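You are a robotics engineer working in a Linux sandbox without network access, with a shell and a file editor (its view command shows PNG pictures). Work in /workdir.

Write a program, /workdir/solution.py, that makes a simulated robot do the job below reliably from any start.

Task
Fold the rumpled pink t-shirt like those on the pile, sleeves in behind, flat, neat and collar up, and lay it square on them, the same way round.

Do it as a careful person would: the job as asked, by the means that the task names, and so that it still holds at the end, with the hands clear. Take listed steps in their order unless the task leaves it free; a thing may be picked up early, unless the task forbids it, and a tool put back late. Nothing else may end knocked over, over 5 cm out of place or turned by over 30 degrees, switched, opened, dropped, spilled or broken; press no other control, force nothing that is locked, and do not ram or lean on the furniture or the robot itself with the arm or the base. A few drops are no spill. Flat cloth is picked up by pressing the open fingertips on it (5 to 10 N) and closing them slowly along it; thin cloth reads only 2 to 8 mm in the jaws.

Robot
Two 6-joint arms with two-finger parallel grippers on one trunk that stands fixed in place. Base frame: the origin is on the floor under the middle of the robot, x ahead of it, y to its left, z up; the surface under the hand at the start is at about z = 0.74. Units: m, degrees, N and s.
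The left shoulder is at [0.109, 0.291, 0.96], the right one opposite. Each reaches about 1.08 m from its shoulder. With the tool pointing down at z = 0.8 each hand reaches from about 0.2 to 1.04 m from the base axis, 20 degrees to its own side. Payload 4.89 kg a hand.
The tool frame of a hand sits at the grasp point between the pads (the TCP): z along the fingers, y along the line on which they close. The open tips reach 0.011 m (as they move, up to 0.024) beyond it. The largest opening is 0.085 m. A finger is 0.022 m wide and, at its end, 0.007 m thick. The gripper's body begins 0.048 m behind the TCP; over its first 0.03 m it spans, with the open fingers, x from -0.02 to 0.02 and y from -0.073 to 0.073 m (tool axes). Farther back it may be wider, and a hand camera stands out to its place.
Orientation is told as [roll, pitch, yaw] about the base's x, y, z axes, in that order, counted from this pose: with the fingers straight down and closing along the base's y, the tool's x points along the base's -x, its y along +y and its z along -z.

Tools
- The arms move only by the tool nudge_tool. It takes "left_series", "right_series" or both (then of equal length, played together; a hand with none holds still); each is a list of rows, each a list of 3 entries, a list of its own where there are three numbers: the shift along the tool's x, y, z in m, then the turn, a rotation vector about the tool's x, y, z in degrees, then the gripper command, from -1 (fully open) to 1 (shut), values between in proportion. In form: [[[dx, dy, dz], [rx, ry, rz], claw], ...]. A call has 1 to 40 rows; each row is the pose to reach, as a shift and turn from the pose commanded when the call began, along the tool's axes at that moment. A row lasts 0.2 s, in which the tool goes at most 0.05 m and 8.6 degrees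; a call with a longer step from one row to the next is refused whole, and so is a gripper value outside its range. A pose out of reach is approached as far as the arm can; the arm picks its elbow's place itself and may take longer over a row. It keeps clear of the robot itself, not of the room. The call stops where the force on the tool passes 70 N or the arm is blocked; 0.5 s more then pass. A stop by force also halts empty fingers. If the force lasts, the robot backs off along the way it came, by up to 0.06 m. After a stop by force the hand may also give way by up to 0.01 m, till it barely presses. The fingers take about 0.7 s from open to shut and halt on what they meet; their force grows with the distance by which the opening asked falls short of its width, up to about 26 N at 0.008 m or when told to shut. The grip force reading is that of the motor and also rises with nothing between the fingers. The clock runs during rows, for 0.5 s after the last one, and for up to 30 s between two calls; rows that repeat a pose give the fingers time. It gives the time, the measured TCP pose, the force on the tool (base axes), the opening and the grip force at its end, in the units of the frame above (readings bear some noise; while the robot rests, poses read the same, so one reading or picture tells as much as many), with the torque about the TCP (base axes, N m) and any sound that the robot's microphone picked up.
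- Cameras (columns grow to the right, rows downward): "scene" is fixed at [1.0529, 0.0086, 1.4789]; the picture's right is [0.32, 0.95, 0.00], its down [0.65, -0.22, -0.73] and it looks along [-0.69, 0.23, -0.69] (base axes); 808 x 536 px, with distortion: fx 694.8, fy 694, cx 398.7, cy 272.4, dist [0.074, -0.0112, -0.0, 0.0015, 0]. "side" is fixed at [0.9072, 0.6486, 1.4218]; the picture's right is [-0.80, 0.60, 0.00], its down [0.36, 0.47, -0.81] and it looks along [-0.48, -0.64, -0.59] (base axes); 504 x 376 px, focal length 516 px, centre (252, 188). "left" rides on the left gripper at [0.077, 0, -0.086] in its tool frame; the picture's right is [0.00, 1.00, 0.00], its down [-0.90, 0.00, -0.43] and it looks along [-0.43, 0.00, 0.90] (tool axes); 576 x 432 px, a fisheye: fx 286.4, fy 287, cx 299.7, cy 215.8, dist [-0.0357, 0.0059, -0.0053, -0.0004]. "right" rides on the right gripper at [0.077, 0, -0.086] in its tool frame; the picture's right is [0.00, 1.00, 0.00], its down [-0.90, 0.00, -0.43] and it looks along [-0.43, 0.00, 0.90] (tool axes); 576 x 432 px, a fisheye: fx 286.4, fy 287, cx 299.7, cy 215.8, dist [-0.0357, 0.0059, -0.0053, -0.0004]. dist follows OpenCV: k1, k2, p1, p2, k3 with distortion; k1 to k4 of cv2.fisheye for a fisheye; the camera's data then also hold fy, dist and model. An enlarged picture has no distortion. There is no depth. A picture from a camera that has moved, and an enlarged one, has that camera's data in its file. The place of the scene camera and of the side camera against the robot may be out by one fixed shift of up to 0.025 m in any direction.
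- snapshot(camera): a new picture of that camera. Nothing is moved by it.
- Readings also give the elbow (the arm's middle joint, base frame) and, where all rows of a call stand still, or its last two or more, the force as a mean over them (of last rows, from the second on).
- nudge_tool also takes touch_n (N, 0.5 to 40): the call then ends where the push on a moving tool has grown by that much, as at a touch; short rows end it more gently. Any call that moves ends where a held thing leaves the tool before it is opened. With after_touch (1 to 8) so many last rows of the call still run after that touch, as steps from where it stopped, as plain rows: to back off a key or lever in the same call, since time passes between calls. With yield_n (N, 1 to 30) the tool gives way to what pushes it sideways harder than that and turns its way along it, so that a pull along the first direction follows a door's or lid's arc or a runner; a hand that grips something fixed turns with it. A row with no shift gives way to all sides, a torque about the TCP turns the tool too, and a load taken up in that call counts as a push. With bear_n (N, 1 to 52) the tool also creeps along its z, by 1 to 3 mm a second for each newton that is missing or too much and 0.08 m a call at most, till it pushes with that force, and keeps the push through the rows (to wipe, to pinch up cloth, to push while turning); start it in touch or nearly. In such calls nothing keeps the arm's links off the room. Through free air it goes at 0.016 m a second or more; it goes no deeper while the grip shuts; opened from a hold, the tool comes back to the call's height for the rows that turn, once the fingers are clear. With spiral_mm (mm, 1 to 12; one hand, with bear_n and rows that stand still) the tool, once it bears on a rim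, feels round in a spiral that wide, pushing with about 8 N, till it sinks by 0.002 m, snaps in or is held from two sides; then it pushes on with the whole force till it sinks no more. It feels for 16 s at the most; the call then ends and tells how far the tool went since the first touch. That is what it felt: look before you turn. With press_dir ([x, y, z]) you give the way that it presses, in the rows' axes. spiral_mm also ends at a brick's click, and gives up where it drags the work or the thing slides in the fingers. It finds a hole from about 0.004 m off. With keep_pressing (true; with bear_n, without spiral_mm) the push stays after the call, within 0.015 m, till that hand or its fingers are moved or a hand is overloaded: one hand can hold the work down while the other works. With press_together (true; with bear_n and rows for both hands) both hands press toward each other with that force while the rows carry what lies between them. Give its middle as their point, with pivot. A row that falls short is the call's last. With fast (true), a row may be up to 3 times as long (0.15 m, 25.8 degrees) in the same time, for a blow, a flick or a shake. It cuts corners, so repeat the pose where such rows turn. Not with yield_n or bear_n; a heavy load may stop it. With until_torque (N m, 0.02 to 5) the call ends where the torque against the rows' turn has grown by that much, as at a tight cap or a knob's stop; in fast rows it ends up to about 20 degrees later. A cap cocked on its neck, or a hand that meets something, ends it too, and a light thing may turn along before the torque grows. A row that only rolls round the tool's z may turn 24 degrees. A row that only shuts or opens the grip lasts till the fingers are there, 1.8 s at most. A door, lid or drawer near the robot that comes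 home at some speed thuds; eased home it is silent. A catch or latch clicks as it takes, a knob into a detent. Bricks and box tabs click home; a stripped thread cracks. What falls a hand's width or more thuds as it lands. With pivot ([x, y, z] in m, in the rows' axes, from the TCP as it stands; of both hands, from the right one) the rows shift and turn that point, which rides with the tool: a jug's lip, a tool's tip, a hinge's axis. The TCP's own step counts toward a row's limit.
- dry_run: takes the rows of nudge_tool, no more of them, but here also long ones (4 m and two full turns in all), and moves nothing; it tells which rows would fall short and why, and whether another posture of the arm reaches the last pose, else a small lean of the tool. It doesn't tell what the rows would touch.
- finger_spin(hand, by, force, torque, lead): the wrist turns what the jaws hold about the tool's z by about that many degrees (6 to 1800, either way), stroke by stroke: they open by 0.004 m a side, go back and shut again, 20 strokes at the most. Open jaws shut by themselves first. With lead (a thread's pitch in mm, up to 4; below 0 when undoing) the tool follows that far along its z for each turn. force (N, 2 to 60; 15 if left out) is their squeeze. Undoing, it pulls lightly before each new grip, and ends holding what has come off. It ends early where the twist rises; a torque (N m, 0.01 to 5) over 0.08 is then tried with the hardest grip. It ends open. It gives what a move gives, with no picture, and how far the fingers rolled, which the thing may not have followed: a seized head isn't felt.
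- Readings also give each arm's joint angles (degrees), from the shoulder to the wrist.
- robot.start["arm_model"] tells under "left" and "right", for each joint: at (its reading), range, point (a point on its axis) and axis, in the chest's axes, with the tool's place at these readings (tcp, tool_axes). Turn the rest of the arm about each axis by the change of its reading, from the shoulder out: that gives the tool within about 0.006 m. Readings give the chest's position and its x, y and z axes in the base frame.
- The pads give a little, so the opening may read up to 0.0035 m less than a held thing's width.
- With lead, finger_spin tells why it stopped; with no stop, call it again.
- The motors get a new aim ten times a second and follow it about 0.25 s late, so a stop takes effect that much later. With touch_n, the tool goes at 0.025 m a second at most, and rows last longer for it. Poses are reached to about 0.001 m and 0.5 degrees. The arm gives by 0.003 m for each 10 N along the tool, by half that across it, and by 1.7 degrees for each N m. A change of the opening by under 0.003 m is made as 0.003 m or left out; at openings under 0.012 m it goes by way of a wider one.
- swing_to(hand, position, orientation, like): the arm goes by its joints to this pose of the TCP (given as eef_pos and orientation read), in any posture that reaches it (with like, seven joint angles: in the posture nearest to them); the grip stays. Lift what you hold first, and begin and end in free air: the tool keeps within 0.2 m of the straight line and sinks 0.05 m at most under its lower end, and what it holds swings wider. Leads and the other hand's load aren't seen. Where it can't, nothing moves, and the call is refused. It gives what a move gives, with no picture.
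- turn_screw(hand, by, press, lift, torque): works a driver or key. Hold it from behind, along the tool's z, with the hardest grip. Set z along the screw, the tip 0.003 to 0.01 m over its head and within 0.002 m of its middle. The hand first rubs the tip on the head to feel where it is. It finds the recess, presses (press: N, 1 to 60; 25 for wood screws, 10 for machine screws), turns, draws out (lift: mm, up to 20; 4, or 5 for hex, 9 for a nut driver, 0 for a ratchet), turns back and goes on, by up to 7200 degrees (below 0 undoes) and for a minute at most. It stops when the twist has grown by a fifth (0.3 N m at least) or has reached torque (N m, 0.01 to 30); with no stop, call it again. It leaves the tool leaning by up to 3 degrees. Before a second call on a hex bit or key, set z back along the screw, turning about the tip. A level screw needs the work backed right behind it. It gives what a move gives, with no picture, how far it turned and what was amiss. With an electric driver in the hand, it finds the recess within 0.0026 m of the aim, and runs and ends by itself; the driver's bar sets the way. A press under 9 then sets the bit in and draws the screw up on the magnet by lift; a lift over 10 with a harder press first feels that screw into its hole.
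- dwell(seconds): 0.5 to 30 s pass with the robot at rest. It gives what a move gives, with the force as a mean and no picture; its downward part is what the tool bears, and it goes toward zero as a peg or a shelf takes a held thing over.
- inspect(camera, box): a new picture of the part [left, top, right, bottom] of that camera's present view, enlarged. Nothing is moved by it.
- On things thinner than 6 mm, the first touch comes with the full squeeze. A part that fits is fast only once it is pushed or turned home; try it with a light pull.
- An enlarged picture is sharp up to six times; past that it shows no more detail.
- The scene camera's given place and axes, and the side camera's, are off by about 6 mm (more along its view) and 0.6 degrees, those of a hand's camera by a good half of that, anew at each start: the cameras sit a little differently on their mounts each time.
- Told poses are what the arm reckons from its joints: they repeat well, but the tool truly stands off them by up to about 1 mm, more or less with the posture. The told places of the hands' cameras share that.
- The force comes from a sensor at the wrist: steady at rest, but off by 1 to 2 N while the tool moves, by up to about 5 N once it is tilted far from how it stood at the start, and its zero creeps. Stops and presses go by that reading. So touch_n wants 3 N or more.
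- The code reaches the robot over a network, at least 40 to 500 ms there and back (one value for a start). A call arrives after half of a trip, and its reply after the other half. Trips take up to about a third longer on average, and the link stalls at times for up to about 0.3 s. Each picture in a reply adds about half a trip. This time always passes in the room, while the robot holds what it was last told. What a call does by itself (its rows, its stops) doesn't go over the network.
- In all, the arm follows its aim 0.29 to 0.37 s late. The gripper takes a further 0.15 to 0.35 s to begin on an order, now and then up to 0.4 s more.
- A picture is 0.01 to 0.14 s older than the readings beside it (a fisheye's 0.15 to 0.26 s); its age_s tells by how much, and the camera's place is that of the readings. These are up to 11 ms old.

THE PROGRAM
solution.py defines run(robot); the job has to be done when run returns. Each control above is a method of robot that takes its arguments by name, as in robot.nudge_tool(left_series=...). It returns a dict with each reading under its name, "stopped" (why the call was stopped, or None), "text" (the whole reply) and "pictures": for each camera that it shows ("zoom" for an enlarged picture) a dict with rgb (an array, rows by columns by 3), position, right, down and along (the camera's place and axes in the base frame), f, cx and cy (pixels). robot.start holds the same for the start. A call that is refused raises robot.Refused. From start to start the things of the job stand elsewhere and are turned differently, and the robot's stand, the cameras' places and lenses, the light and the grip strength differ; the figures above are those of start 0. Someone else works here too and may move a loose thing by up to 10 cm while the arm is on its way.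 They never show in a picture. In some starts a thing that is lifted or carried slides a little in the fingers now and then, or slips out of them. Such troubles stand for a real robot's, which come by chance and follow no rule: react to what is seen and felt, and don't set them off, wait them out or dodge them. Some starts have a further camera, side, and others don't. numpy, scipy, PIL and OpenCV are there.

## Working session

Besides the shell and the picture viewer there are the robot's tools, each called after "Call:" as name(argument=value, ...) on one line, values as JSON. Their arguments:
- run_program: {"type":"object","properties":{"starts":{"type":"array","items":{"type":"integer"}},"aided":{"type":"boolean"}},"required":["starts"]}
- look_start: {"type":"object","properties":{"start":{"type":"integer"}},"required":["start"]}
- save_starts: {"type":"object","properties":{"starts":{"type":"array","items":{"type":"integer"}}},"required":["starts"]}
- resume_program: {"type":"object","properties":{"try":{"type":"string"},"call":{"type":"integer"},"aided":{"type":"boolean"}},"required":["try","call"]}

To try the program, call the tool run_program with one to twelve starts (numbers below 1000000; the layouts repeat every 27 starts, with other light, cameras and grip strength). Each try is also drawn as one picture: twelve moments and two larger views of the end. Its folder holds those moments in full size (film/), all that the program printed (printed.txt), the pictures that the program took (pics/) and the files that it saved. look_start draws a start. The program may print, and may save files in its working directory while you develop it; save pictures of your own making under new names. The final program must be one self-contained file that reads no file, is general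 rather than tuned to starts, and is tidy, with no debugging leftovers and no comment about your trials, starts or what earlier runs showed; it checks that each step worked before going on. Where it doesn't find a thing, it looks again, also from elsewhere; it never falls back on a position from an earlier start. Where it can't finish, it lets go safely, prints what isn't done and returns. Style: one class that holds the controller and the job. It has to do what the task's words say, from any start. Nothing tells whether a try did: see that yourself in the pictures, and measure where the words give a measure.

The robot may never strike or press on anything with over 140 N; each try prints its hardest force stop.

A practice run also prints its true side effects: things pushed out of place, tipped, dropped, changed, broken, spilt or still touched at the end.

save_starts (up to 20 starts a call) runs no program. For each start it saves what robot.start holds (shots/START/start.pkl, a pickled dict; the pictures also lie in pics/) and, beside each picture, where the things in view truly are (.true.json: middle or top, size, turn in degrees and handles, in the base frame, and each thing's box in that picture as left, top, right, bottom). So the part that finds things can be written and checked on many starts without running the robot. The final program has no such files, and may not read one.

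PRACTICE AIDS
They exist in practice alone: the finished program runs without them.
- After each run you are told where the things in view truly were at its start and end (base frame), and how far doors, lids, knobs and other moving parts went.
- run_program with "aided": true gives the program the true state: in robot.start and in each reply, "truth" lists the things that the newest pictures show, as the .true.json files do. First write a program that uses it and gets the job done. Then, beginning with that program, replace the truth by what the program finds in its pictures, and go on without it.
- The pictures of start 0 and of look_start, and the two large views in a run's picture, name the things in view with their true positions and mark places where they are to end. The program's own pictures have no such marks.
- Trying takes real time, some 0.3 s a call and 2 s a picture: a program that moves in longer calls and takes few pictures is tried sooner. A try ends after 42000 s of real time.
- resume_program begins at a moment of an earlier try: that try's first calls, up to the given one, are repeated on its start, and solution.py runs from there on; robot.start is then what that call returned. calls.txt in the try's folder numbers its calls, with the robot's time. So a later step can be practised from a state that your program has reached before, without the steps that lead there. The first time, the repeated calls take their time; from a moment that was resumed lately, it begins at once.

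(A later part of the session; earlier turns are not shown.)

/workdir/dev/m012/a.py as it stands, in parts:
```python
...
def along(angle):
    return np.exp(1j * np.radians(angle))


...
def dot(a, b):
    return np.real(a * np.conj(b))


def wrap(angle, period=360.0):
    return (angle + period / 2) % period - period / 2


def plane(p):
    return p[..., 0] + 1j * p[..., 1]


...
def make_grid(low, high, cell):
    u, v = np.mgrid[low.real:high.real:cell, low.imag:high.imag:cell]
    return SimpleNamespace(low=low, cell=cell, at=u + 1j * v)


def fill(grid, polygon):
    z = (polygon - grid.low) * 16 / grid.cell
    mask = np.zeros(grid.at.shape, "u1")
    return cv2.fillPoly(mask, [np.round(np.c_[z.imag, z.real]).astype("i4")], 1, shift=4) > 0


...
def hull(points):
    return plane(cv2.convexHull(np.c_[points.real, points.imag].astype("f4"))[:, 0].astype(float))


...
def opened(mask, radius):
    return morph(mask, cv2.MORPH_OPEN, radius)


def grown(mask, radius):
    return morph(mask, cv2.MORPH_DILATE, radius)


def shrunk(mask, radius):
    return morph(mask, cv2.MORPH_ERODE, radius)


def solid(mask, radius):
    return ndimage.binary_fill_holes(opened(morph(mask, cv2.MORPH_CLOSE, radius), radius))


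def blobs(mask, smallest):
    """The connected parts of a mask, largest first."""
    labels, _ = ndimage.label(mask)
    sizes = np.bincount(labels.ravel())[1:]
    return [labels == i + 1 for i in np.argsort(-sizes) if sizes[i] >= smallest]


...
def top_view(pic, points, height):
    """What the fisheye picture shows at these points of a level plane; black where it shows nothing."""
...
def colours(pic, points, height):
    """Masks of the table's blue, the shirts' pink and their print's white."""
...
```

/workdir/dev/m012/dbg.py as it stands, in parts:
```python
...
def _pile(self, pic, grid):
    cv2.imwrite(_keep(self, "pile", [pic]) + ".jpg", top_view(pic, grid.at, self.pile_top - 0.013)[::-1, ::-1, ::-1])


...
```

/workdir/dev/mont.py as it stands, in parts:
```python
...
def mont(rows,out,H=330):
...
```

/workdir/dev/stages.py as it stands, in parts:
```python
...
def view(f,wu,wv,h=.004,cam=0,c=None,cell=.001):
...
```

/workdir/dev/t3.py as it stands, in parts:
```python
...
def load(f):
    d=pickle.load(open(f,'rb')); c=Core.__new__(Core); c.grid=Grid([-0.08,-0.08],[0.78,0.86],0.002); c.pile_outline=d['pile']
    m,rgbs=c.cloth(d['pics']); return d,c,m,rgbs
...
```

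View /workdir/pics/a.png

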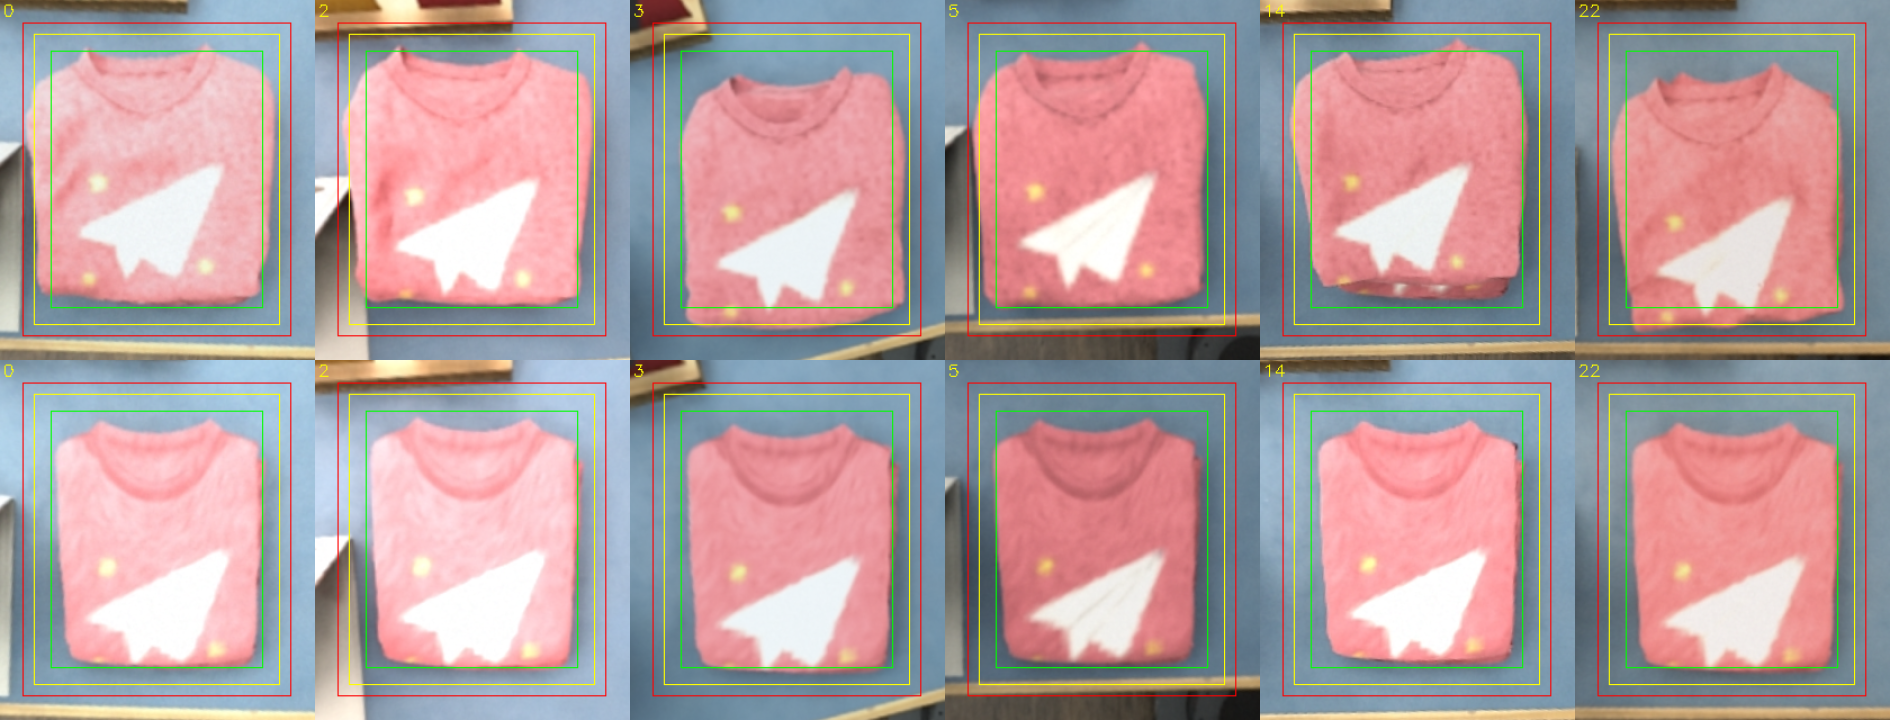

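```bash
cd /workdir && python3 - <<'E'
import sys,glob,pickle,numpy as np,cv2
sys.path.insert(0,'/workdir/dev'); from mont import mont; from stages import m,view
rows=[]
for n in (0,2,5,22):
    fs=sorted(glob.glob(f'runs/012_start{n}/k*.pkl')); i=[k for k,f in enumerate(fs) if 'crease' in f][0]
    k=m.plane(pickle.load(open(fs[i-1],'rb'))['keys']); c=k[4]+.2
    row=[view(fs[i-1],.48,.52,c=c),view(fs[i+1],.48,.40,c=c+.06j,cam=1),view(fs[i+3],.48,.28,c=c,cam=0),view(fs[i+3],.48,.28,c=c,cam=1),view(fs[i+5],.30,.28,c=k[4]+.11,cam=0),view(fs[i+5],.30,.28,c=k[4]+.11,cam=1)]
    rows.append(row)
mont(rows,'pics/a.png',360)
E
```

```text
(no output)
```

View /workdir/pics/a.png

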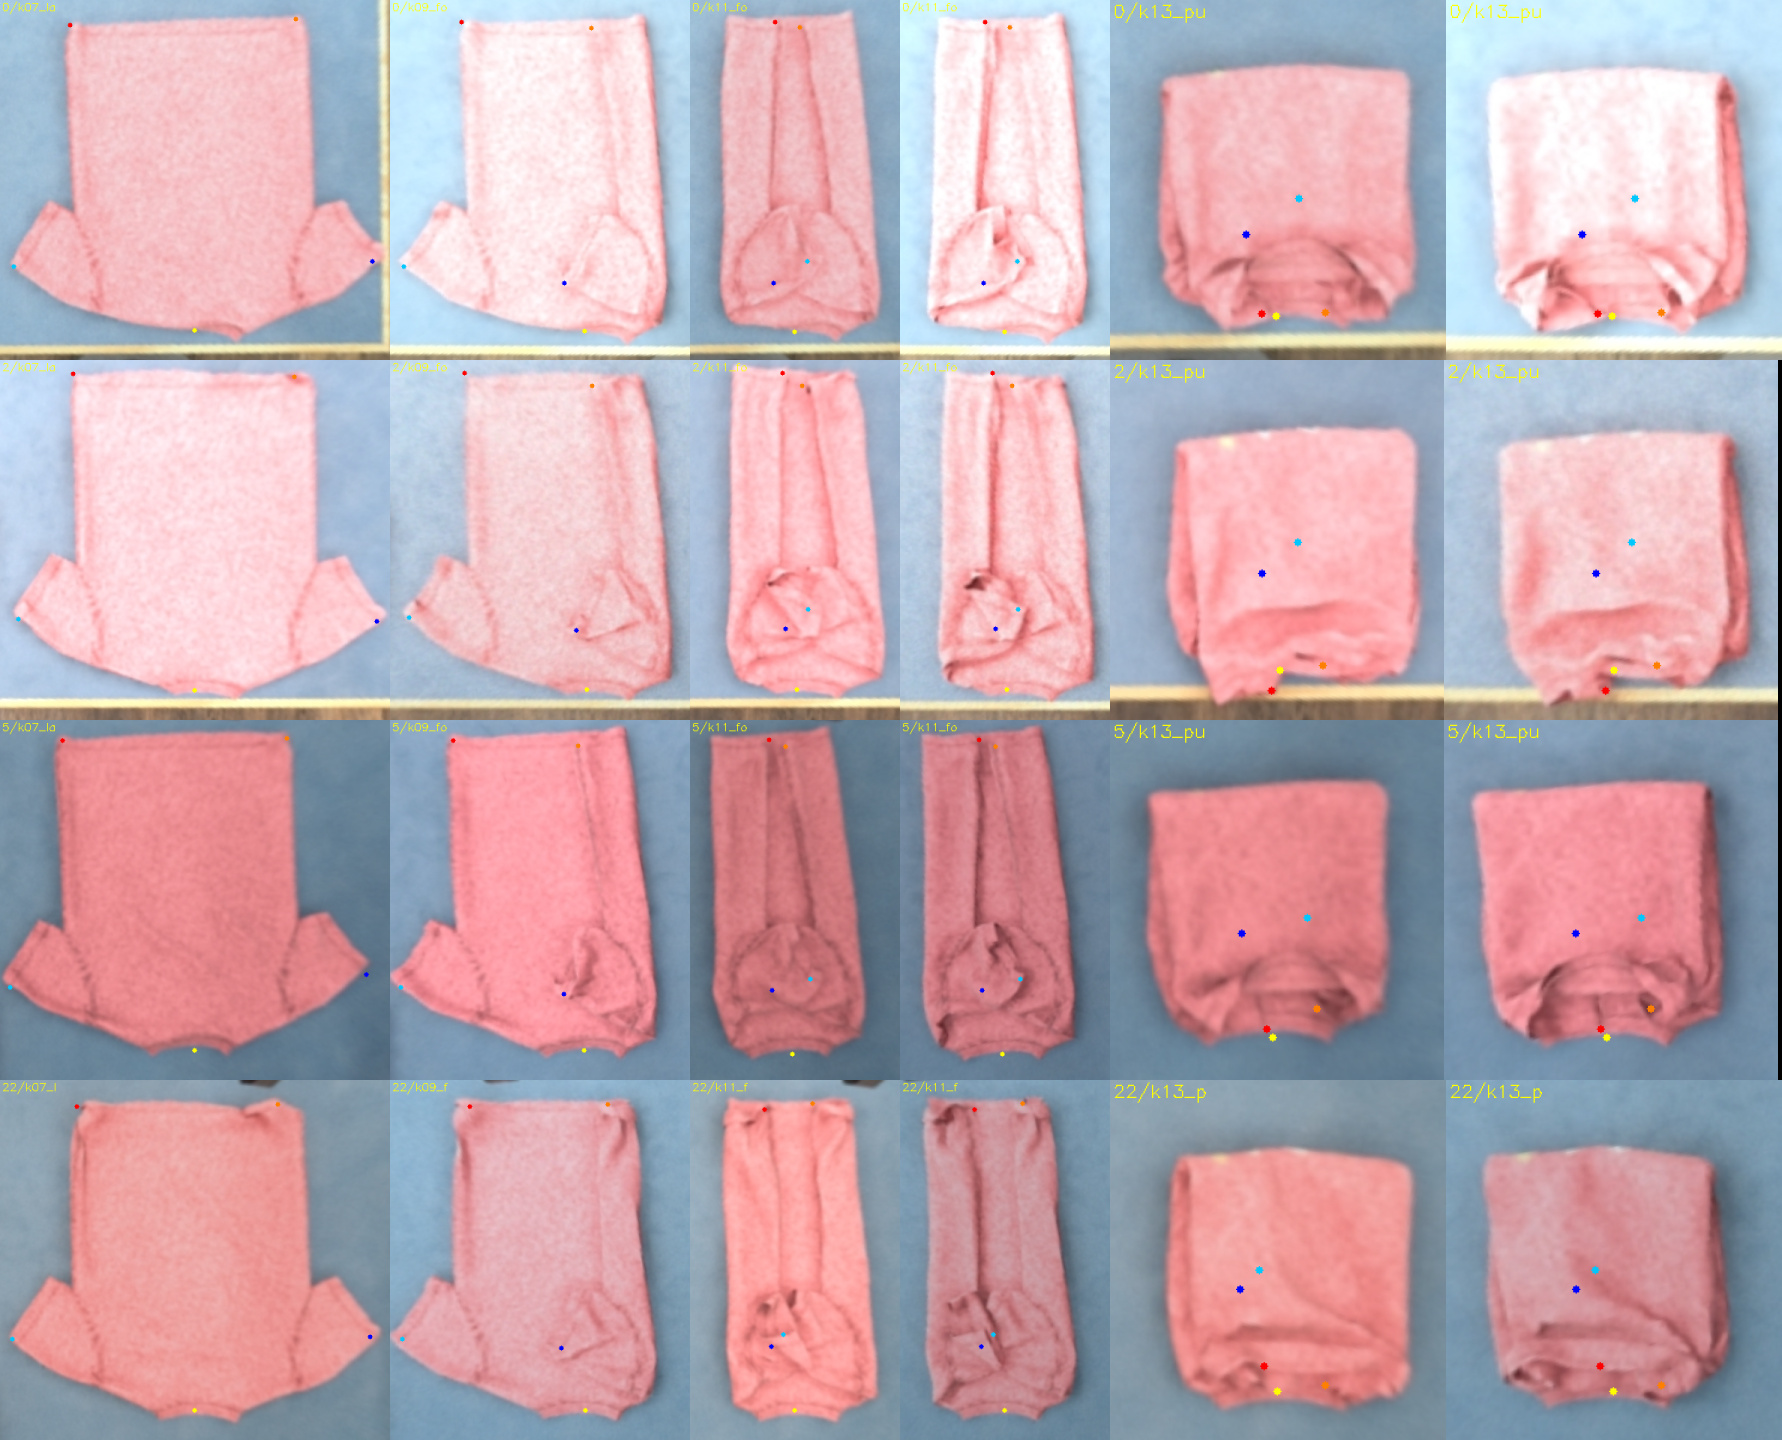

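```bash
cd /workdir && grep -n "fits\|plans\|flaws\|FAILED\|gap \|keep" runs/012_start16/log.txt | cut -c1-190; python3 dev/mont.py 330 'k*.jpg' runs/012_start16; cat dev/mont.py
```

```text
14:  keep k00_lay_flat 0.21 [[0.168, 0.361, 0.001], [0.192, 0.414, 0.002], [0.163, 0.384, 0.023], [0.23, 0.332, 0.001], [0.247, 0.392, 0.003]]
15:   fits [] area 0.032 print 0 []
20:  keep k01_tip 0.23 [[0.196, 0.226, 0.002], [0.141, 0.334, 0.001], [0.047, 0.432, 0.053], [0.194, 0.273, 0.022], [0.04, 0.402, 0.073]]
25:  keep k02_tip 0.3 [[0.333, 0.121, 0.118], [0.226, 0.174, 0.002], [0.174, 0.427, 0.001], [0.17, 0.344, 0.034], [0.125, 0.319, 0.002]]
31:   gap 0.449 run 0.340 length 0.300
35:  keep k03_lay_flat 0.51 [[0.071, 0.05, 0.009], [0.279, 0.222, 0.015], [0.136, 0.479, 0.006], [0.325, 0.236, 0.007], [0.185, 0.456, 0.003]]
36:   fits [32.6, 2.7, 2.6] area 0.075 print 0 [None]
37:   plans [('hem', 0.134, [(0.087+0j), (-0.152+0j)]), ('top', 0.062, [(0.155+0.367j), (-0.155+0.367j)])]
43:   gap 0.286 run 0.387 length 0.347
47:  keep k04_lay_flat 0.61 [[0.425, 0.135, 0.002], [0.301, 0.365, 0.007], [0.129, 0.401, 0.046], [0.098, 0.061, 0.012], [0.14, 0.298, 0.022]]
48:   fits [30.9, 14.4, 7.1] area 0.092 print 720 [None, 'top']
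49:   plans [('hem', 1.909, [(-0.03+0j), (0.152+0j)]), ('top', 0.726, [(-0.054+0.428j), (0.142+0.375j)])]
55:   gap 0.137 run 0.421 length 0.381
59:  keep k05_lay_flat 0.69 [[0.073, 0.088, 0.013], [0.079, 0.339, 0.009], [0.351, 0.424, 0.026], [0.425, 0.115, 0.007], [0.462, 0.305, 0.021]]
60:   fits [23.0, 10.5, 7.3] area 0.105 print 0 [None, 'top', 'top']
61:   plans [('hem', 0.149, [(0.087+0j), (-0.152+0j)]), ('top', 1.658, [(0.054+0.428j), (-0.13+0.382j)])]
67:   gap 0.217 run 0.450 length 0.410
71:  keep k06_lay_flat 0.8 [[0.092, 0.11, 0.008], [0.028, 0.379, 0.002], [0.237, 0.484, 0.005], [0.441, 0.161, 0.007], [0.442, 0.397, 0.006]]
72:   fits [15.9, 11.5, 7.1] area 0.122 print 0 [None, 'top', 'top', 'hem']
73:   plans [('hem', 0.338, [(-0.144+0j), (0.152+0j)]), ('top', 0.107, [(-0.155+0.367j), (0.155+0.367j)])]
79:   gap 0.327 run 0.387 length 0.347
83:  keep k07_lay_flat 0.85 [[0.419, 0.098, 0.002], [0.412, 0.404, 0.01], [0.091, 0.474, 0.013], [0.078, 0.022, 0.016], [0.122, 0.258, 0.024]]
84:   fits [19.5, 5.5, 5.4] area 0.127 print 694 [None, 'top', 'top', 'hem', 'top']
85:   plans [('hem', 0.001, [(0.152+0j), (-0.152+0j)]), ('top', 0.314, [(0.155+0.367j), (-0.155+0.367j)])]
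91:   gap 0.302 run 0.410 length 0.410
95:  keep k08_lift_by_hem 0.92 [[0.337, 0.448, 0.002], [0.036, 0.453, 0.011], [-0.032, 0.158, 0.0], [0.343, 0.11, 0.001], [0.17, 0.037, 0.002]]
101:   gap 0.290 run 0.450 length 0.410
104:FAILED the shirt could not be spread flat
import sys,glob,cv2,numpy as np
def mont(rows,out,H=330):
    R=[]
    for files in rows:
        ims=[]
        for f in files:
            im=cv2.imread(f) if isinstance(f,str) else f
            im=cv2.resize(im,(int(im.shape[1]*H/im.shape[0]),H),interpolation=cv2.INTER_AREA)
            if isinstance(f,str): cv2.putText(im,f.split('_start')[-1][-26:],(2,12),0,.42,(0,255,255))
            ims.append(im)
        if ims: R.append(np.hstack(ims))
    W=max(r.shape[1] for r in R)
    cv2.imwrite(out,np.vstack([np.pad(r,((0,0),(0,W-r.shape[1]),(0,0))) for r in R]))
if __name__=='__main__':
    H=int(sys.argv[1]); pat=sys.argv[2].split(',')
    mont([[f for p in pat for f in sorted(glob.glob(d+'/'+p))] for d in sys.argv[3:]],'/workdir/pics/a.png',H)
```

View /workdir/pics/a.png

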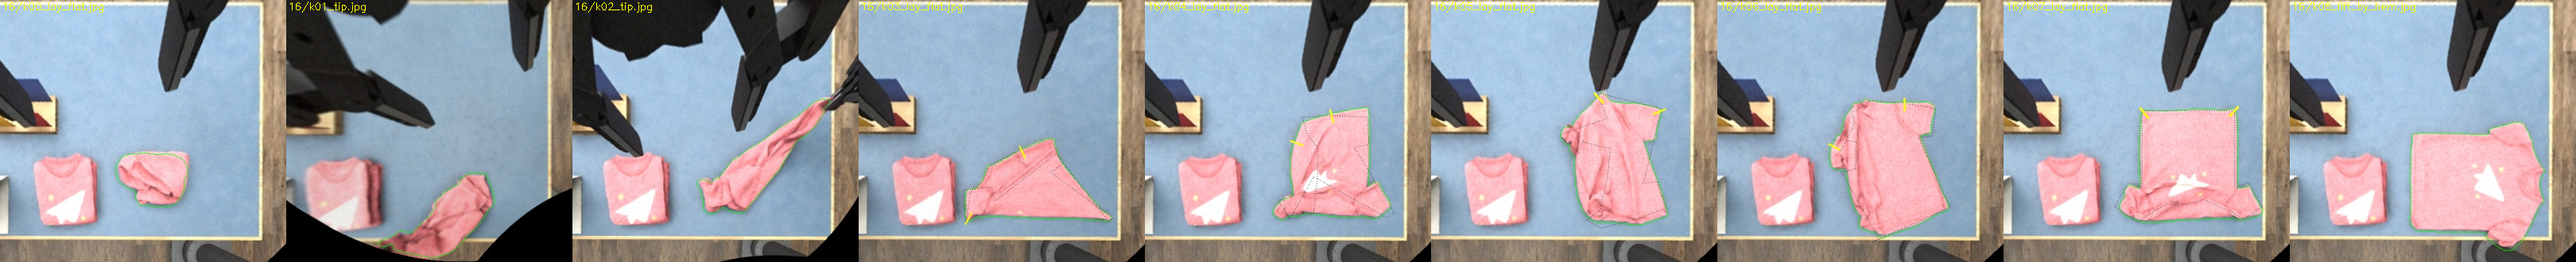

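```bash
cd /workdir && cat dev/hang.py; python3 dev/hang.py runs/012_start{1,21,4,11,24}
```

```text
import sys,glob,cv2,numpy as np; sys.path.insert(0,'/workdir/dev'); from mont import mont
rows=[]
for d in sys.argv[1:]:
    fs=sorted(glob.glob(d+'/s*put_on*.jpg')+glob.glob(d+'/s*release.jpg'))[-5:]
    row=[]
    for f in fs:
        im=cv2.imread(f); b,g,r=[im[...,i].astype(int) for i in range(3)]
        m=((r-g>50)&(b>0.85*g)&(r>120)).astype('u1'); m=cv2.morphologyEx(m,cv2.MORPH_OPEN,np.ones((7,7)))
        n,l,st,c=cv2.connectedComponentsWithStats(m); k=1+np.argsort(-st[1:,4])[:2]
        k=k[np.argmin(c[k,0])] if f==fs[0] else k[0]
        x,y=int(np.clip(c[k,0],130,im.shape[1]-130)),int(np.clip(c[k,1]-15,120,im.shape[0]-120))
        im=cv2.resize(im[y-120:y+120,x-130:x+130],None,fx=2,fy=2,interpolation=cv2.INTER_CUBIC); cv2.putText(im,f.split('_start')[-1][:14],(2,16),0,.6,(0,255,255)); row.append(im)
    rows.append(row)
mont(rows,'/workdir/pics/a.png',400)
```

View /workdir/pics/a.png

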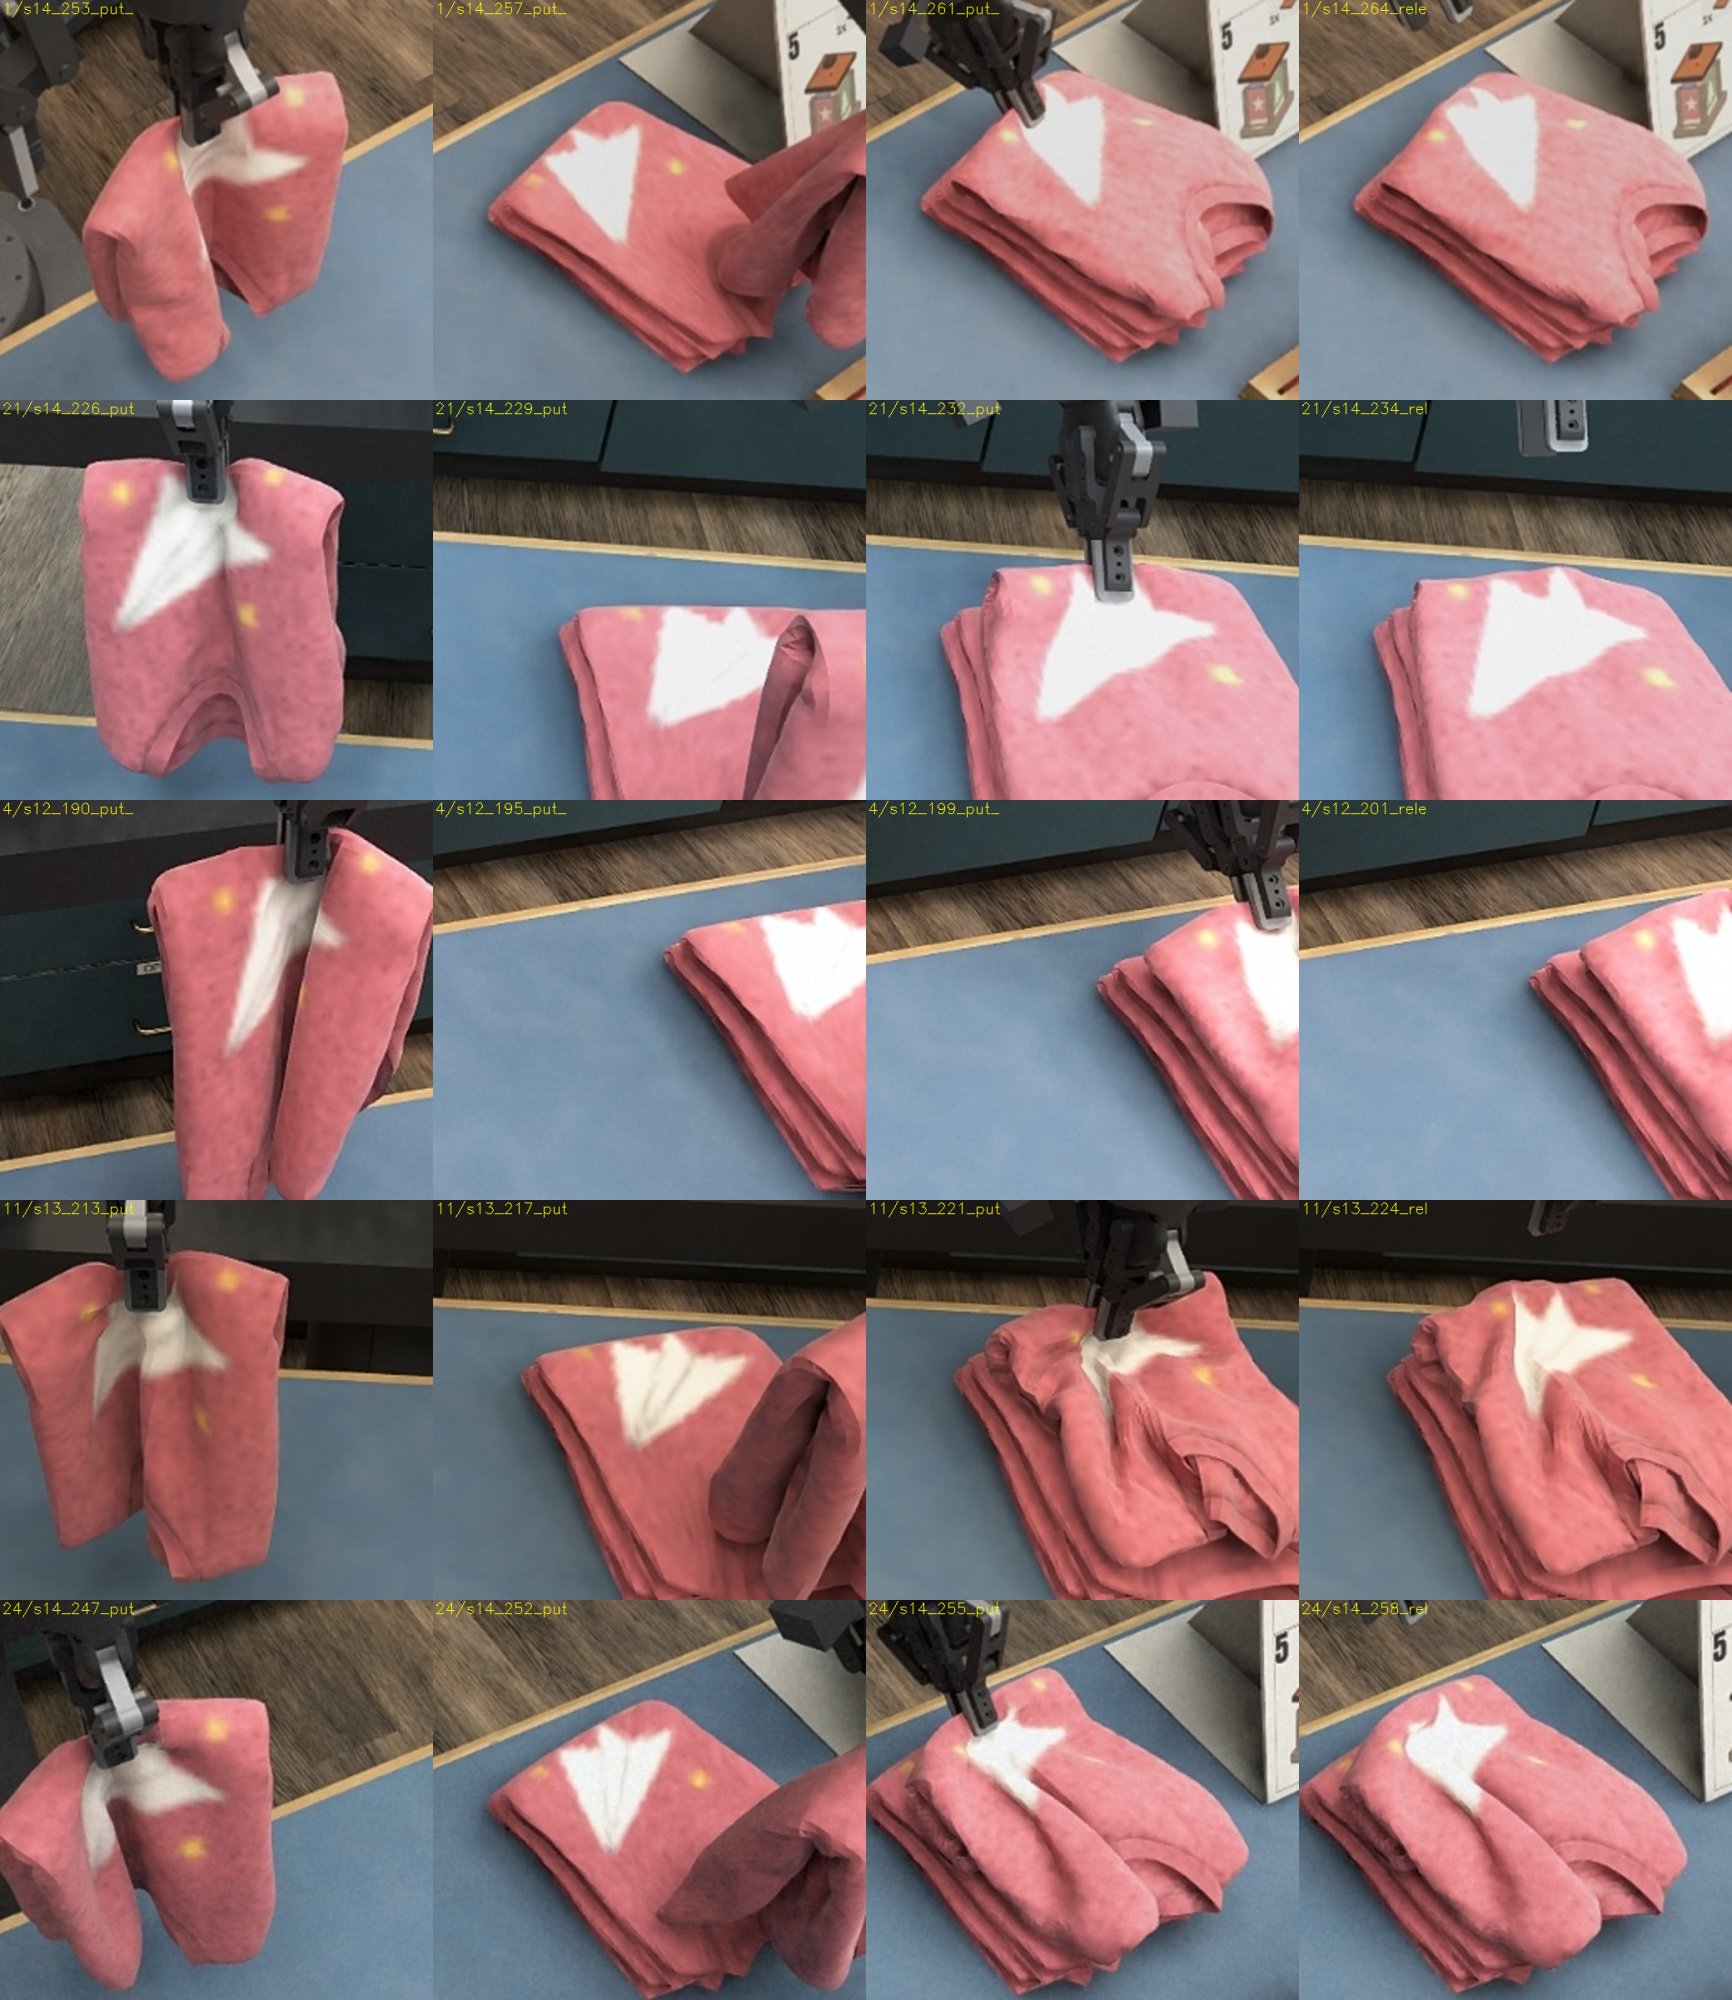

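```bash
cd /workdir && python3 dev/hang.py runs/012_start{0,2,3,5,22}; grep -l "slipped" runs/*/log.txt; grep -l "PILE MOVED" runs/*/log.txt; grep -h FAILED runs/0{09,10,11,12}*/log.txt | sort | uniq -c
```

```text
      1 FAILED a move was refused: row 10 steps farther than a row can; nothing moved
     23 FAILED an arm did not get through: it fell short
      1 FAILED the fingers closed on nothing
      1 FAILED the shirt could not be spread flat
```

View /workdir/pics/a.png

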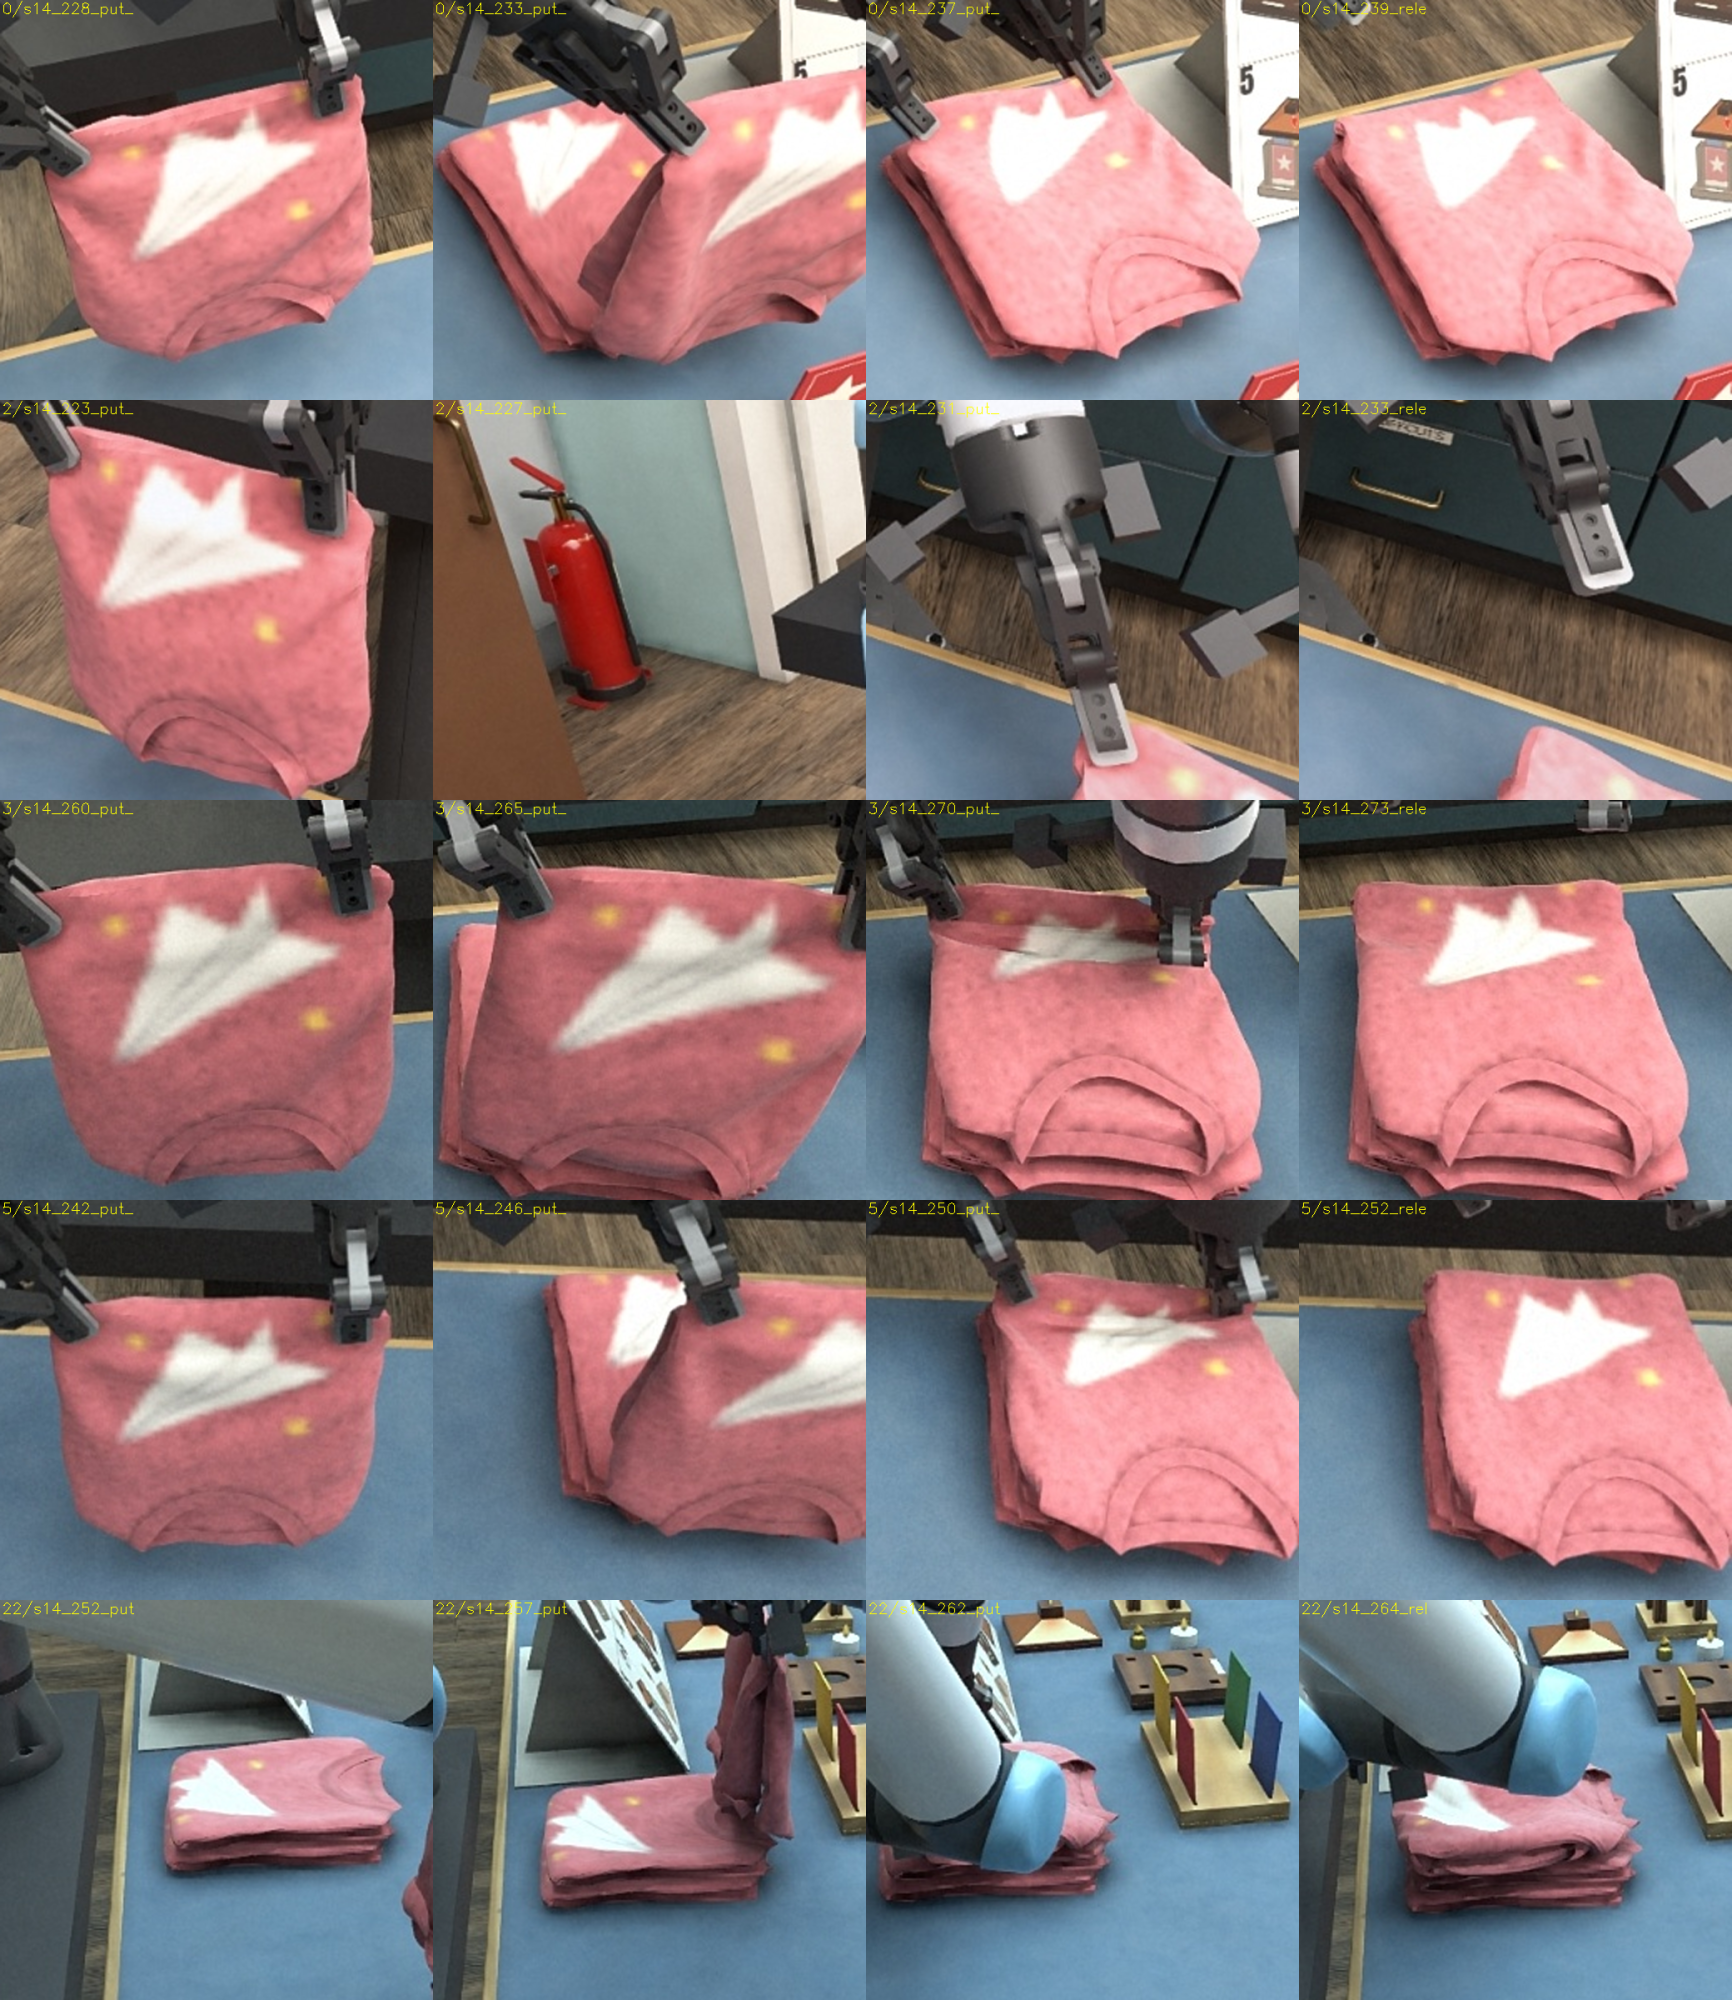

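```bash
cd /workdir && cat > dev/chk.py <<'E'
import sys,glob,pickle,numpy as np,cv2; sys.path.insert(0,'/workdir/dev'); from mont import mont; from stages import m
from scipy import ndimage
def read(pic,target,top,thick):
    g=m.make_grid(target-.28-.28j,target+.28+.28j,.002)
    _,pink,_=m.colours(pic,g.at,top-thick/2)
    parts=m.blobs(m.opened(m.solid(pink,2),4),6000); mask=min(parts,key=lambda p:abs(g.at[p].mean()-target))
    ring=m.hull(g.at[mask])
    _,pink,white=m.colours(pic,g.at,top); inner=m.shrunk(mask,8)
    marks=g.at[m.opened(white&m.fill(g,ring),2)]
    im=m.top_view(pic,g.at,top); green=cv2.GaussianBlur(im[...,1].astype('f4'),(0,0),1)
    plain=inner&~m.grown(m.opened(~pink,1),4)
    base=np.median(green[plain]); gg=np.where(m.grown(m.opened(~pink,1),3),base,green)
    dark=1-gg/cv2.morphologyEx(gg.astype('f4'),cv2.MORPH_CLOSE,np.ones((9,9)))
    return ring,marks,g,im,dark*plain,plain
ims=[]
for r in sys.argv[1:]:
    fs=sorted(glob.glob(r+'/k*_pile.pkl')); fs=[f for f in fs if 'put_on' not in f]
    if len(fs)<2: continue
    a,b=[pickle.load(open(f,'rb')) for f in (fs[0],fs[-1])]; t=b['pile'].mean()
    r0,k0,*_=read(a['pics'][0],t,.04,.022); r1,k1,g,im,dark,plain=read(b['pics'][0],t,.072,.032)
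    (u,v),(p,q),ang=cv2.minAreaRect(np.c_[r0.real,r0.imag].astype('f4')); c=complex(u,v); ax=m.along(m.wrap(ang+90*(q>p),180))
    z0,z1=(r0-c)/ax,(r1-c)/ax; e=[1000*(m.dot(z1,d).max()-m.dot(z0,d).max()) for d in (1,-1,1j,-1j)]
    sh=(k1.mean()-k0.mean())/ax; zone=plain&(((g.at-c)/ax).real<.03)
    print(r[5:].ljust(12),'out far %3d near %3d left %3d right %3d'%tuple(e),'print %3d %3d area %.2f'%(1000*sh.real,1000*sh.imag,len(k1)/len(k0)),'dark',[(dark[zone]>x).sum() for x in (.12,.2,.3)])
    im=im.copy(); im[(dark>.2)&zone]=(0,0,255); im=im[70:210,75:205][::-1,::-1,::-1].copy(); cv2.putText(im,r[6:].replace('start',''),(2,10),0,.35,(0,255,255)); ims.append(im)
mont([ims[i:i+8] for i in range(0,len(ims),8)],'/workdir/pics/a.png',260)
E
python3 dev/chk.py runs/012_start{0,2,3,5,14,22,1,21,4,11,24} runs/011_start*
```

```text
012_start0   out far   8 near  -2 left  23 right   8 print  21   7 area 0.92 dark [134, 14, 0]
012_start2   out far   6 near  -4 left  22 right   7 print  10   4 area 0.81 dark [170, 53, 0]
012_start3   out far  -7 near  11 left   4 right   4 print   3   1 area 0.89 dark [0, 0, 0]
012_start5   out far   9 near   2 left  19 right   4 print  12   6 area 0.97 dark [3, 0, 0]
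012_start14  out far  15 near  -5 left  21 right   2 print  20  12 area 0.84 dark [196, 28, 1]
012_start22  out far  -4 near  16 left  15 right   0 print  -2   6 area 0.91 dark [56, 0, 0]
012_start1   out far   1 near  -2 left   6 right  -1 print  15   4 area 1.09 dark [44, 15, 0]
012_start21  out far   7 near  -3 left   2 right  -3 print  14  -6 area 0.88 dark [7, 0, 0]
012_start4   out far  35 near  -4 left  18 right  -5 print  30 -11 area 0.64 dark [256, 118, 4]
012_start11  out far -13 near   8 left  -3 right  -1 print  -4  12 area 0.60 dark [220, 113, 3]
012_start24  out far  24 near  -4 left   0 right   0 print  19   4 area 0.76 dark [264, 130, 6]
011_start0   out far   2 near  -4 left   7 right   0 print  14  15 area 0.92 dark [29, 0, 0]
011_start1   out far  15 near  -2 left   4 right  24 print   8   7 area 0.88 dark [167, 66, 5]
011_start11  out far -12 near   3 left   3 right   3 print   7  12 area 0.84 dark [178, 28, 0]
011_start14  out far   0 near  -5 left  -4 right   3 print   9   1 area 0.90 dark [89, 44, 9]
011_start16  out far  16 near   0 left  -1 right  11 print  25  -2 area 0.93 dark [274, 146, 46]
011_start2   out far  -7 near   1 left  -9 right  -5 print   3   0 area 0.62 dark [168, 56, 23]
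011_start21  out far   3 near  -3 left   7 right  25 print  16  -7 area 0.82 dark [182, 41, 0]
011_start22  out far  -8 near  12 left   4 right  10 print  -4  -4 area 0.96 dark [225, 26, 0]
011_start24  out far  -8 near   1 left   9 right   3 print   0  14 area 0.97 dark [23, 3, 0]
011_start4   out far   8 near  -4 left  17 right   0 print  29  -4 area 0.88 dark [87, 1, 0]
011_start5   out far  -9 near  -6 left  28 right   0 print  -4  18 area 0.91 dark [102, 10, 0]
```

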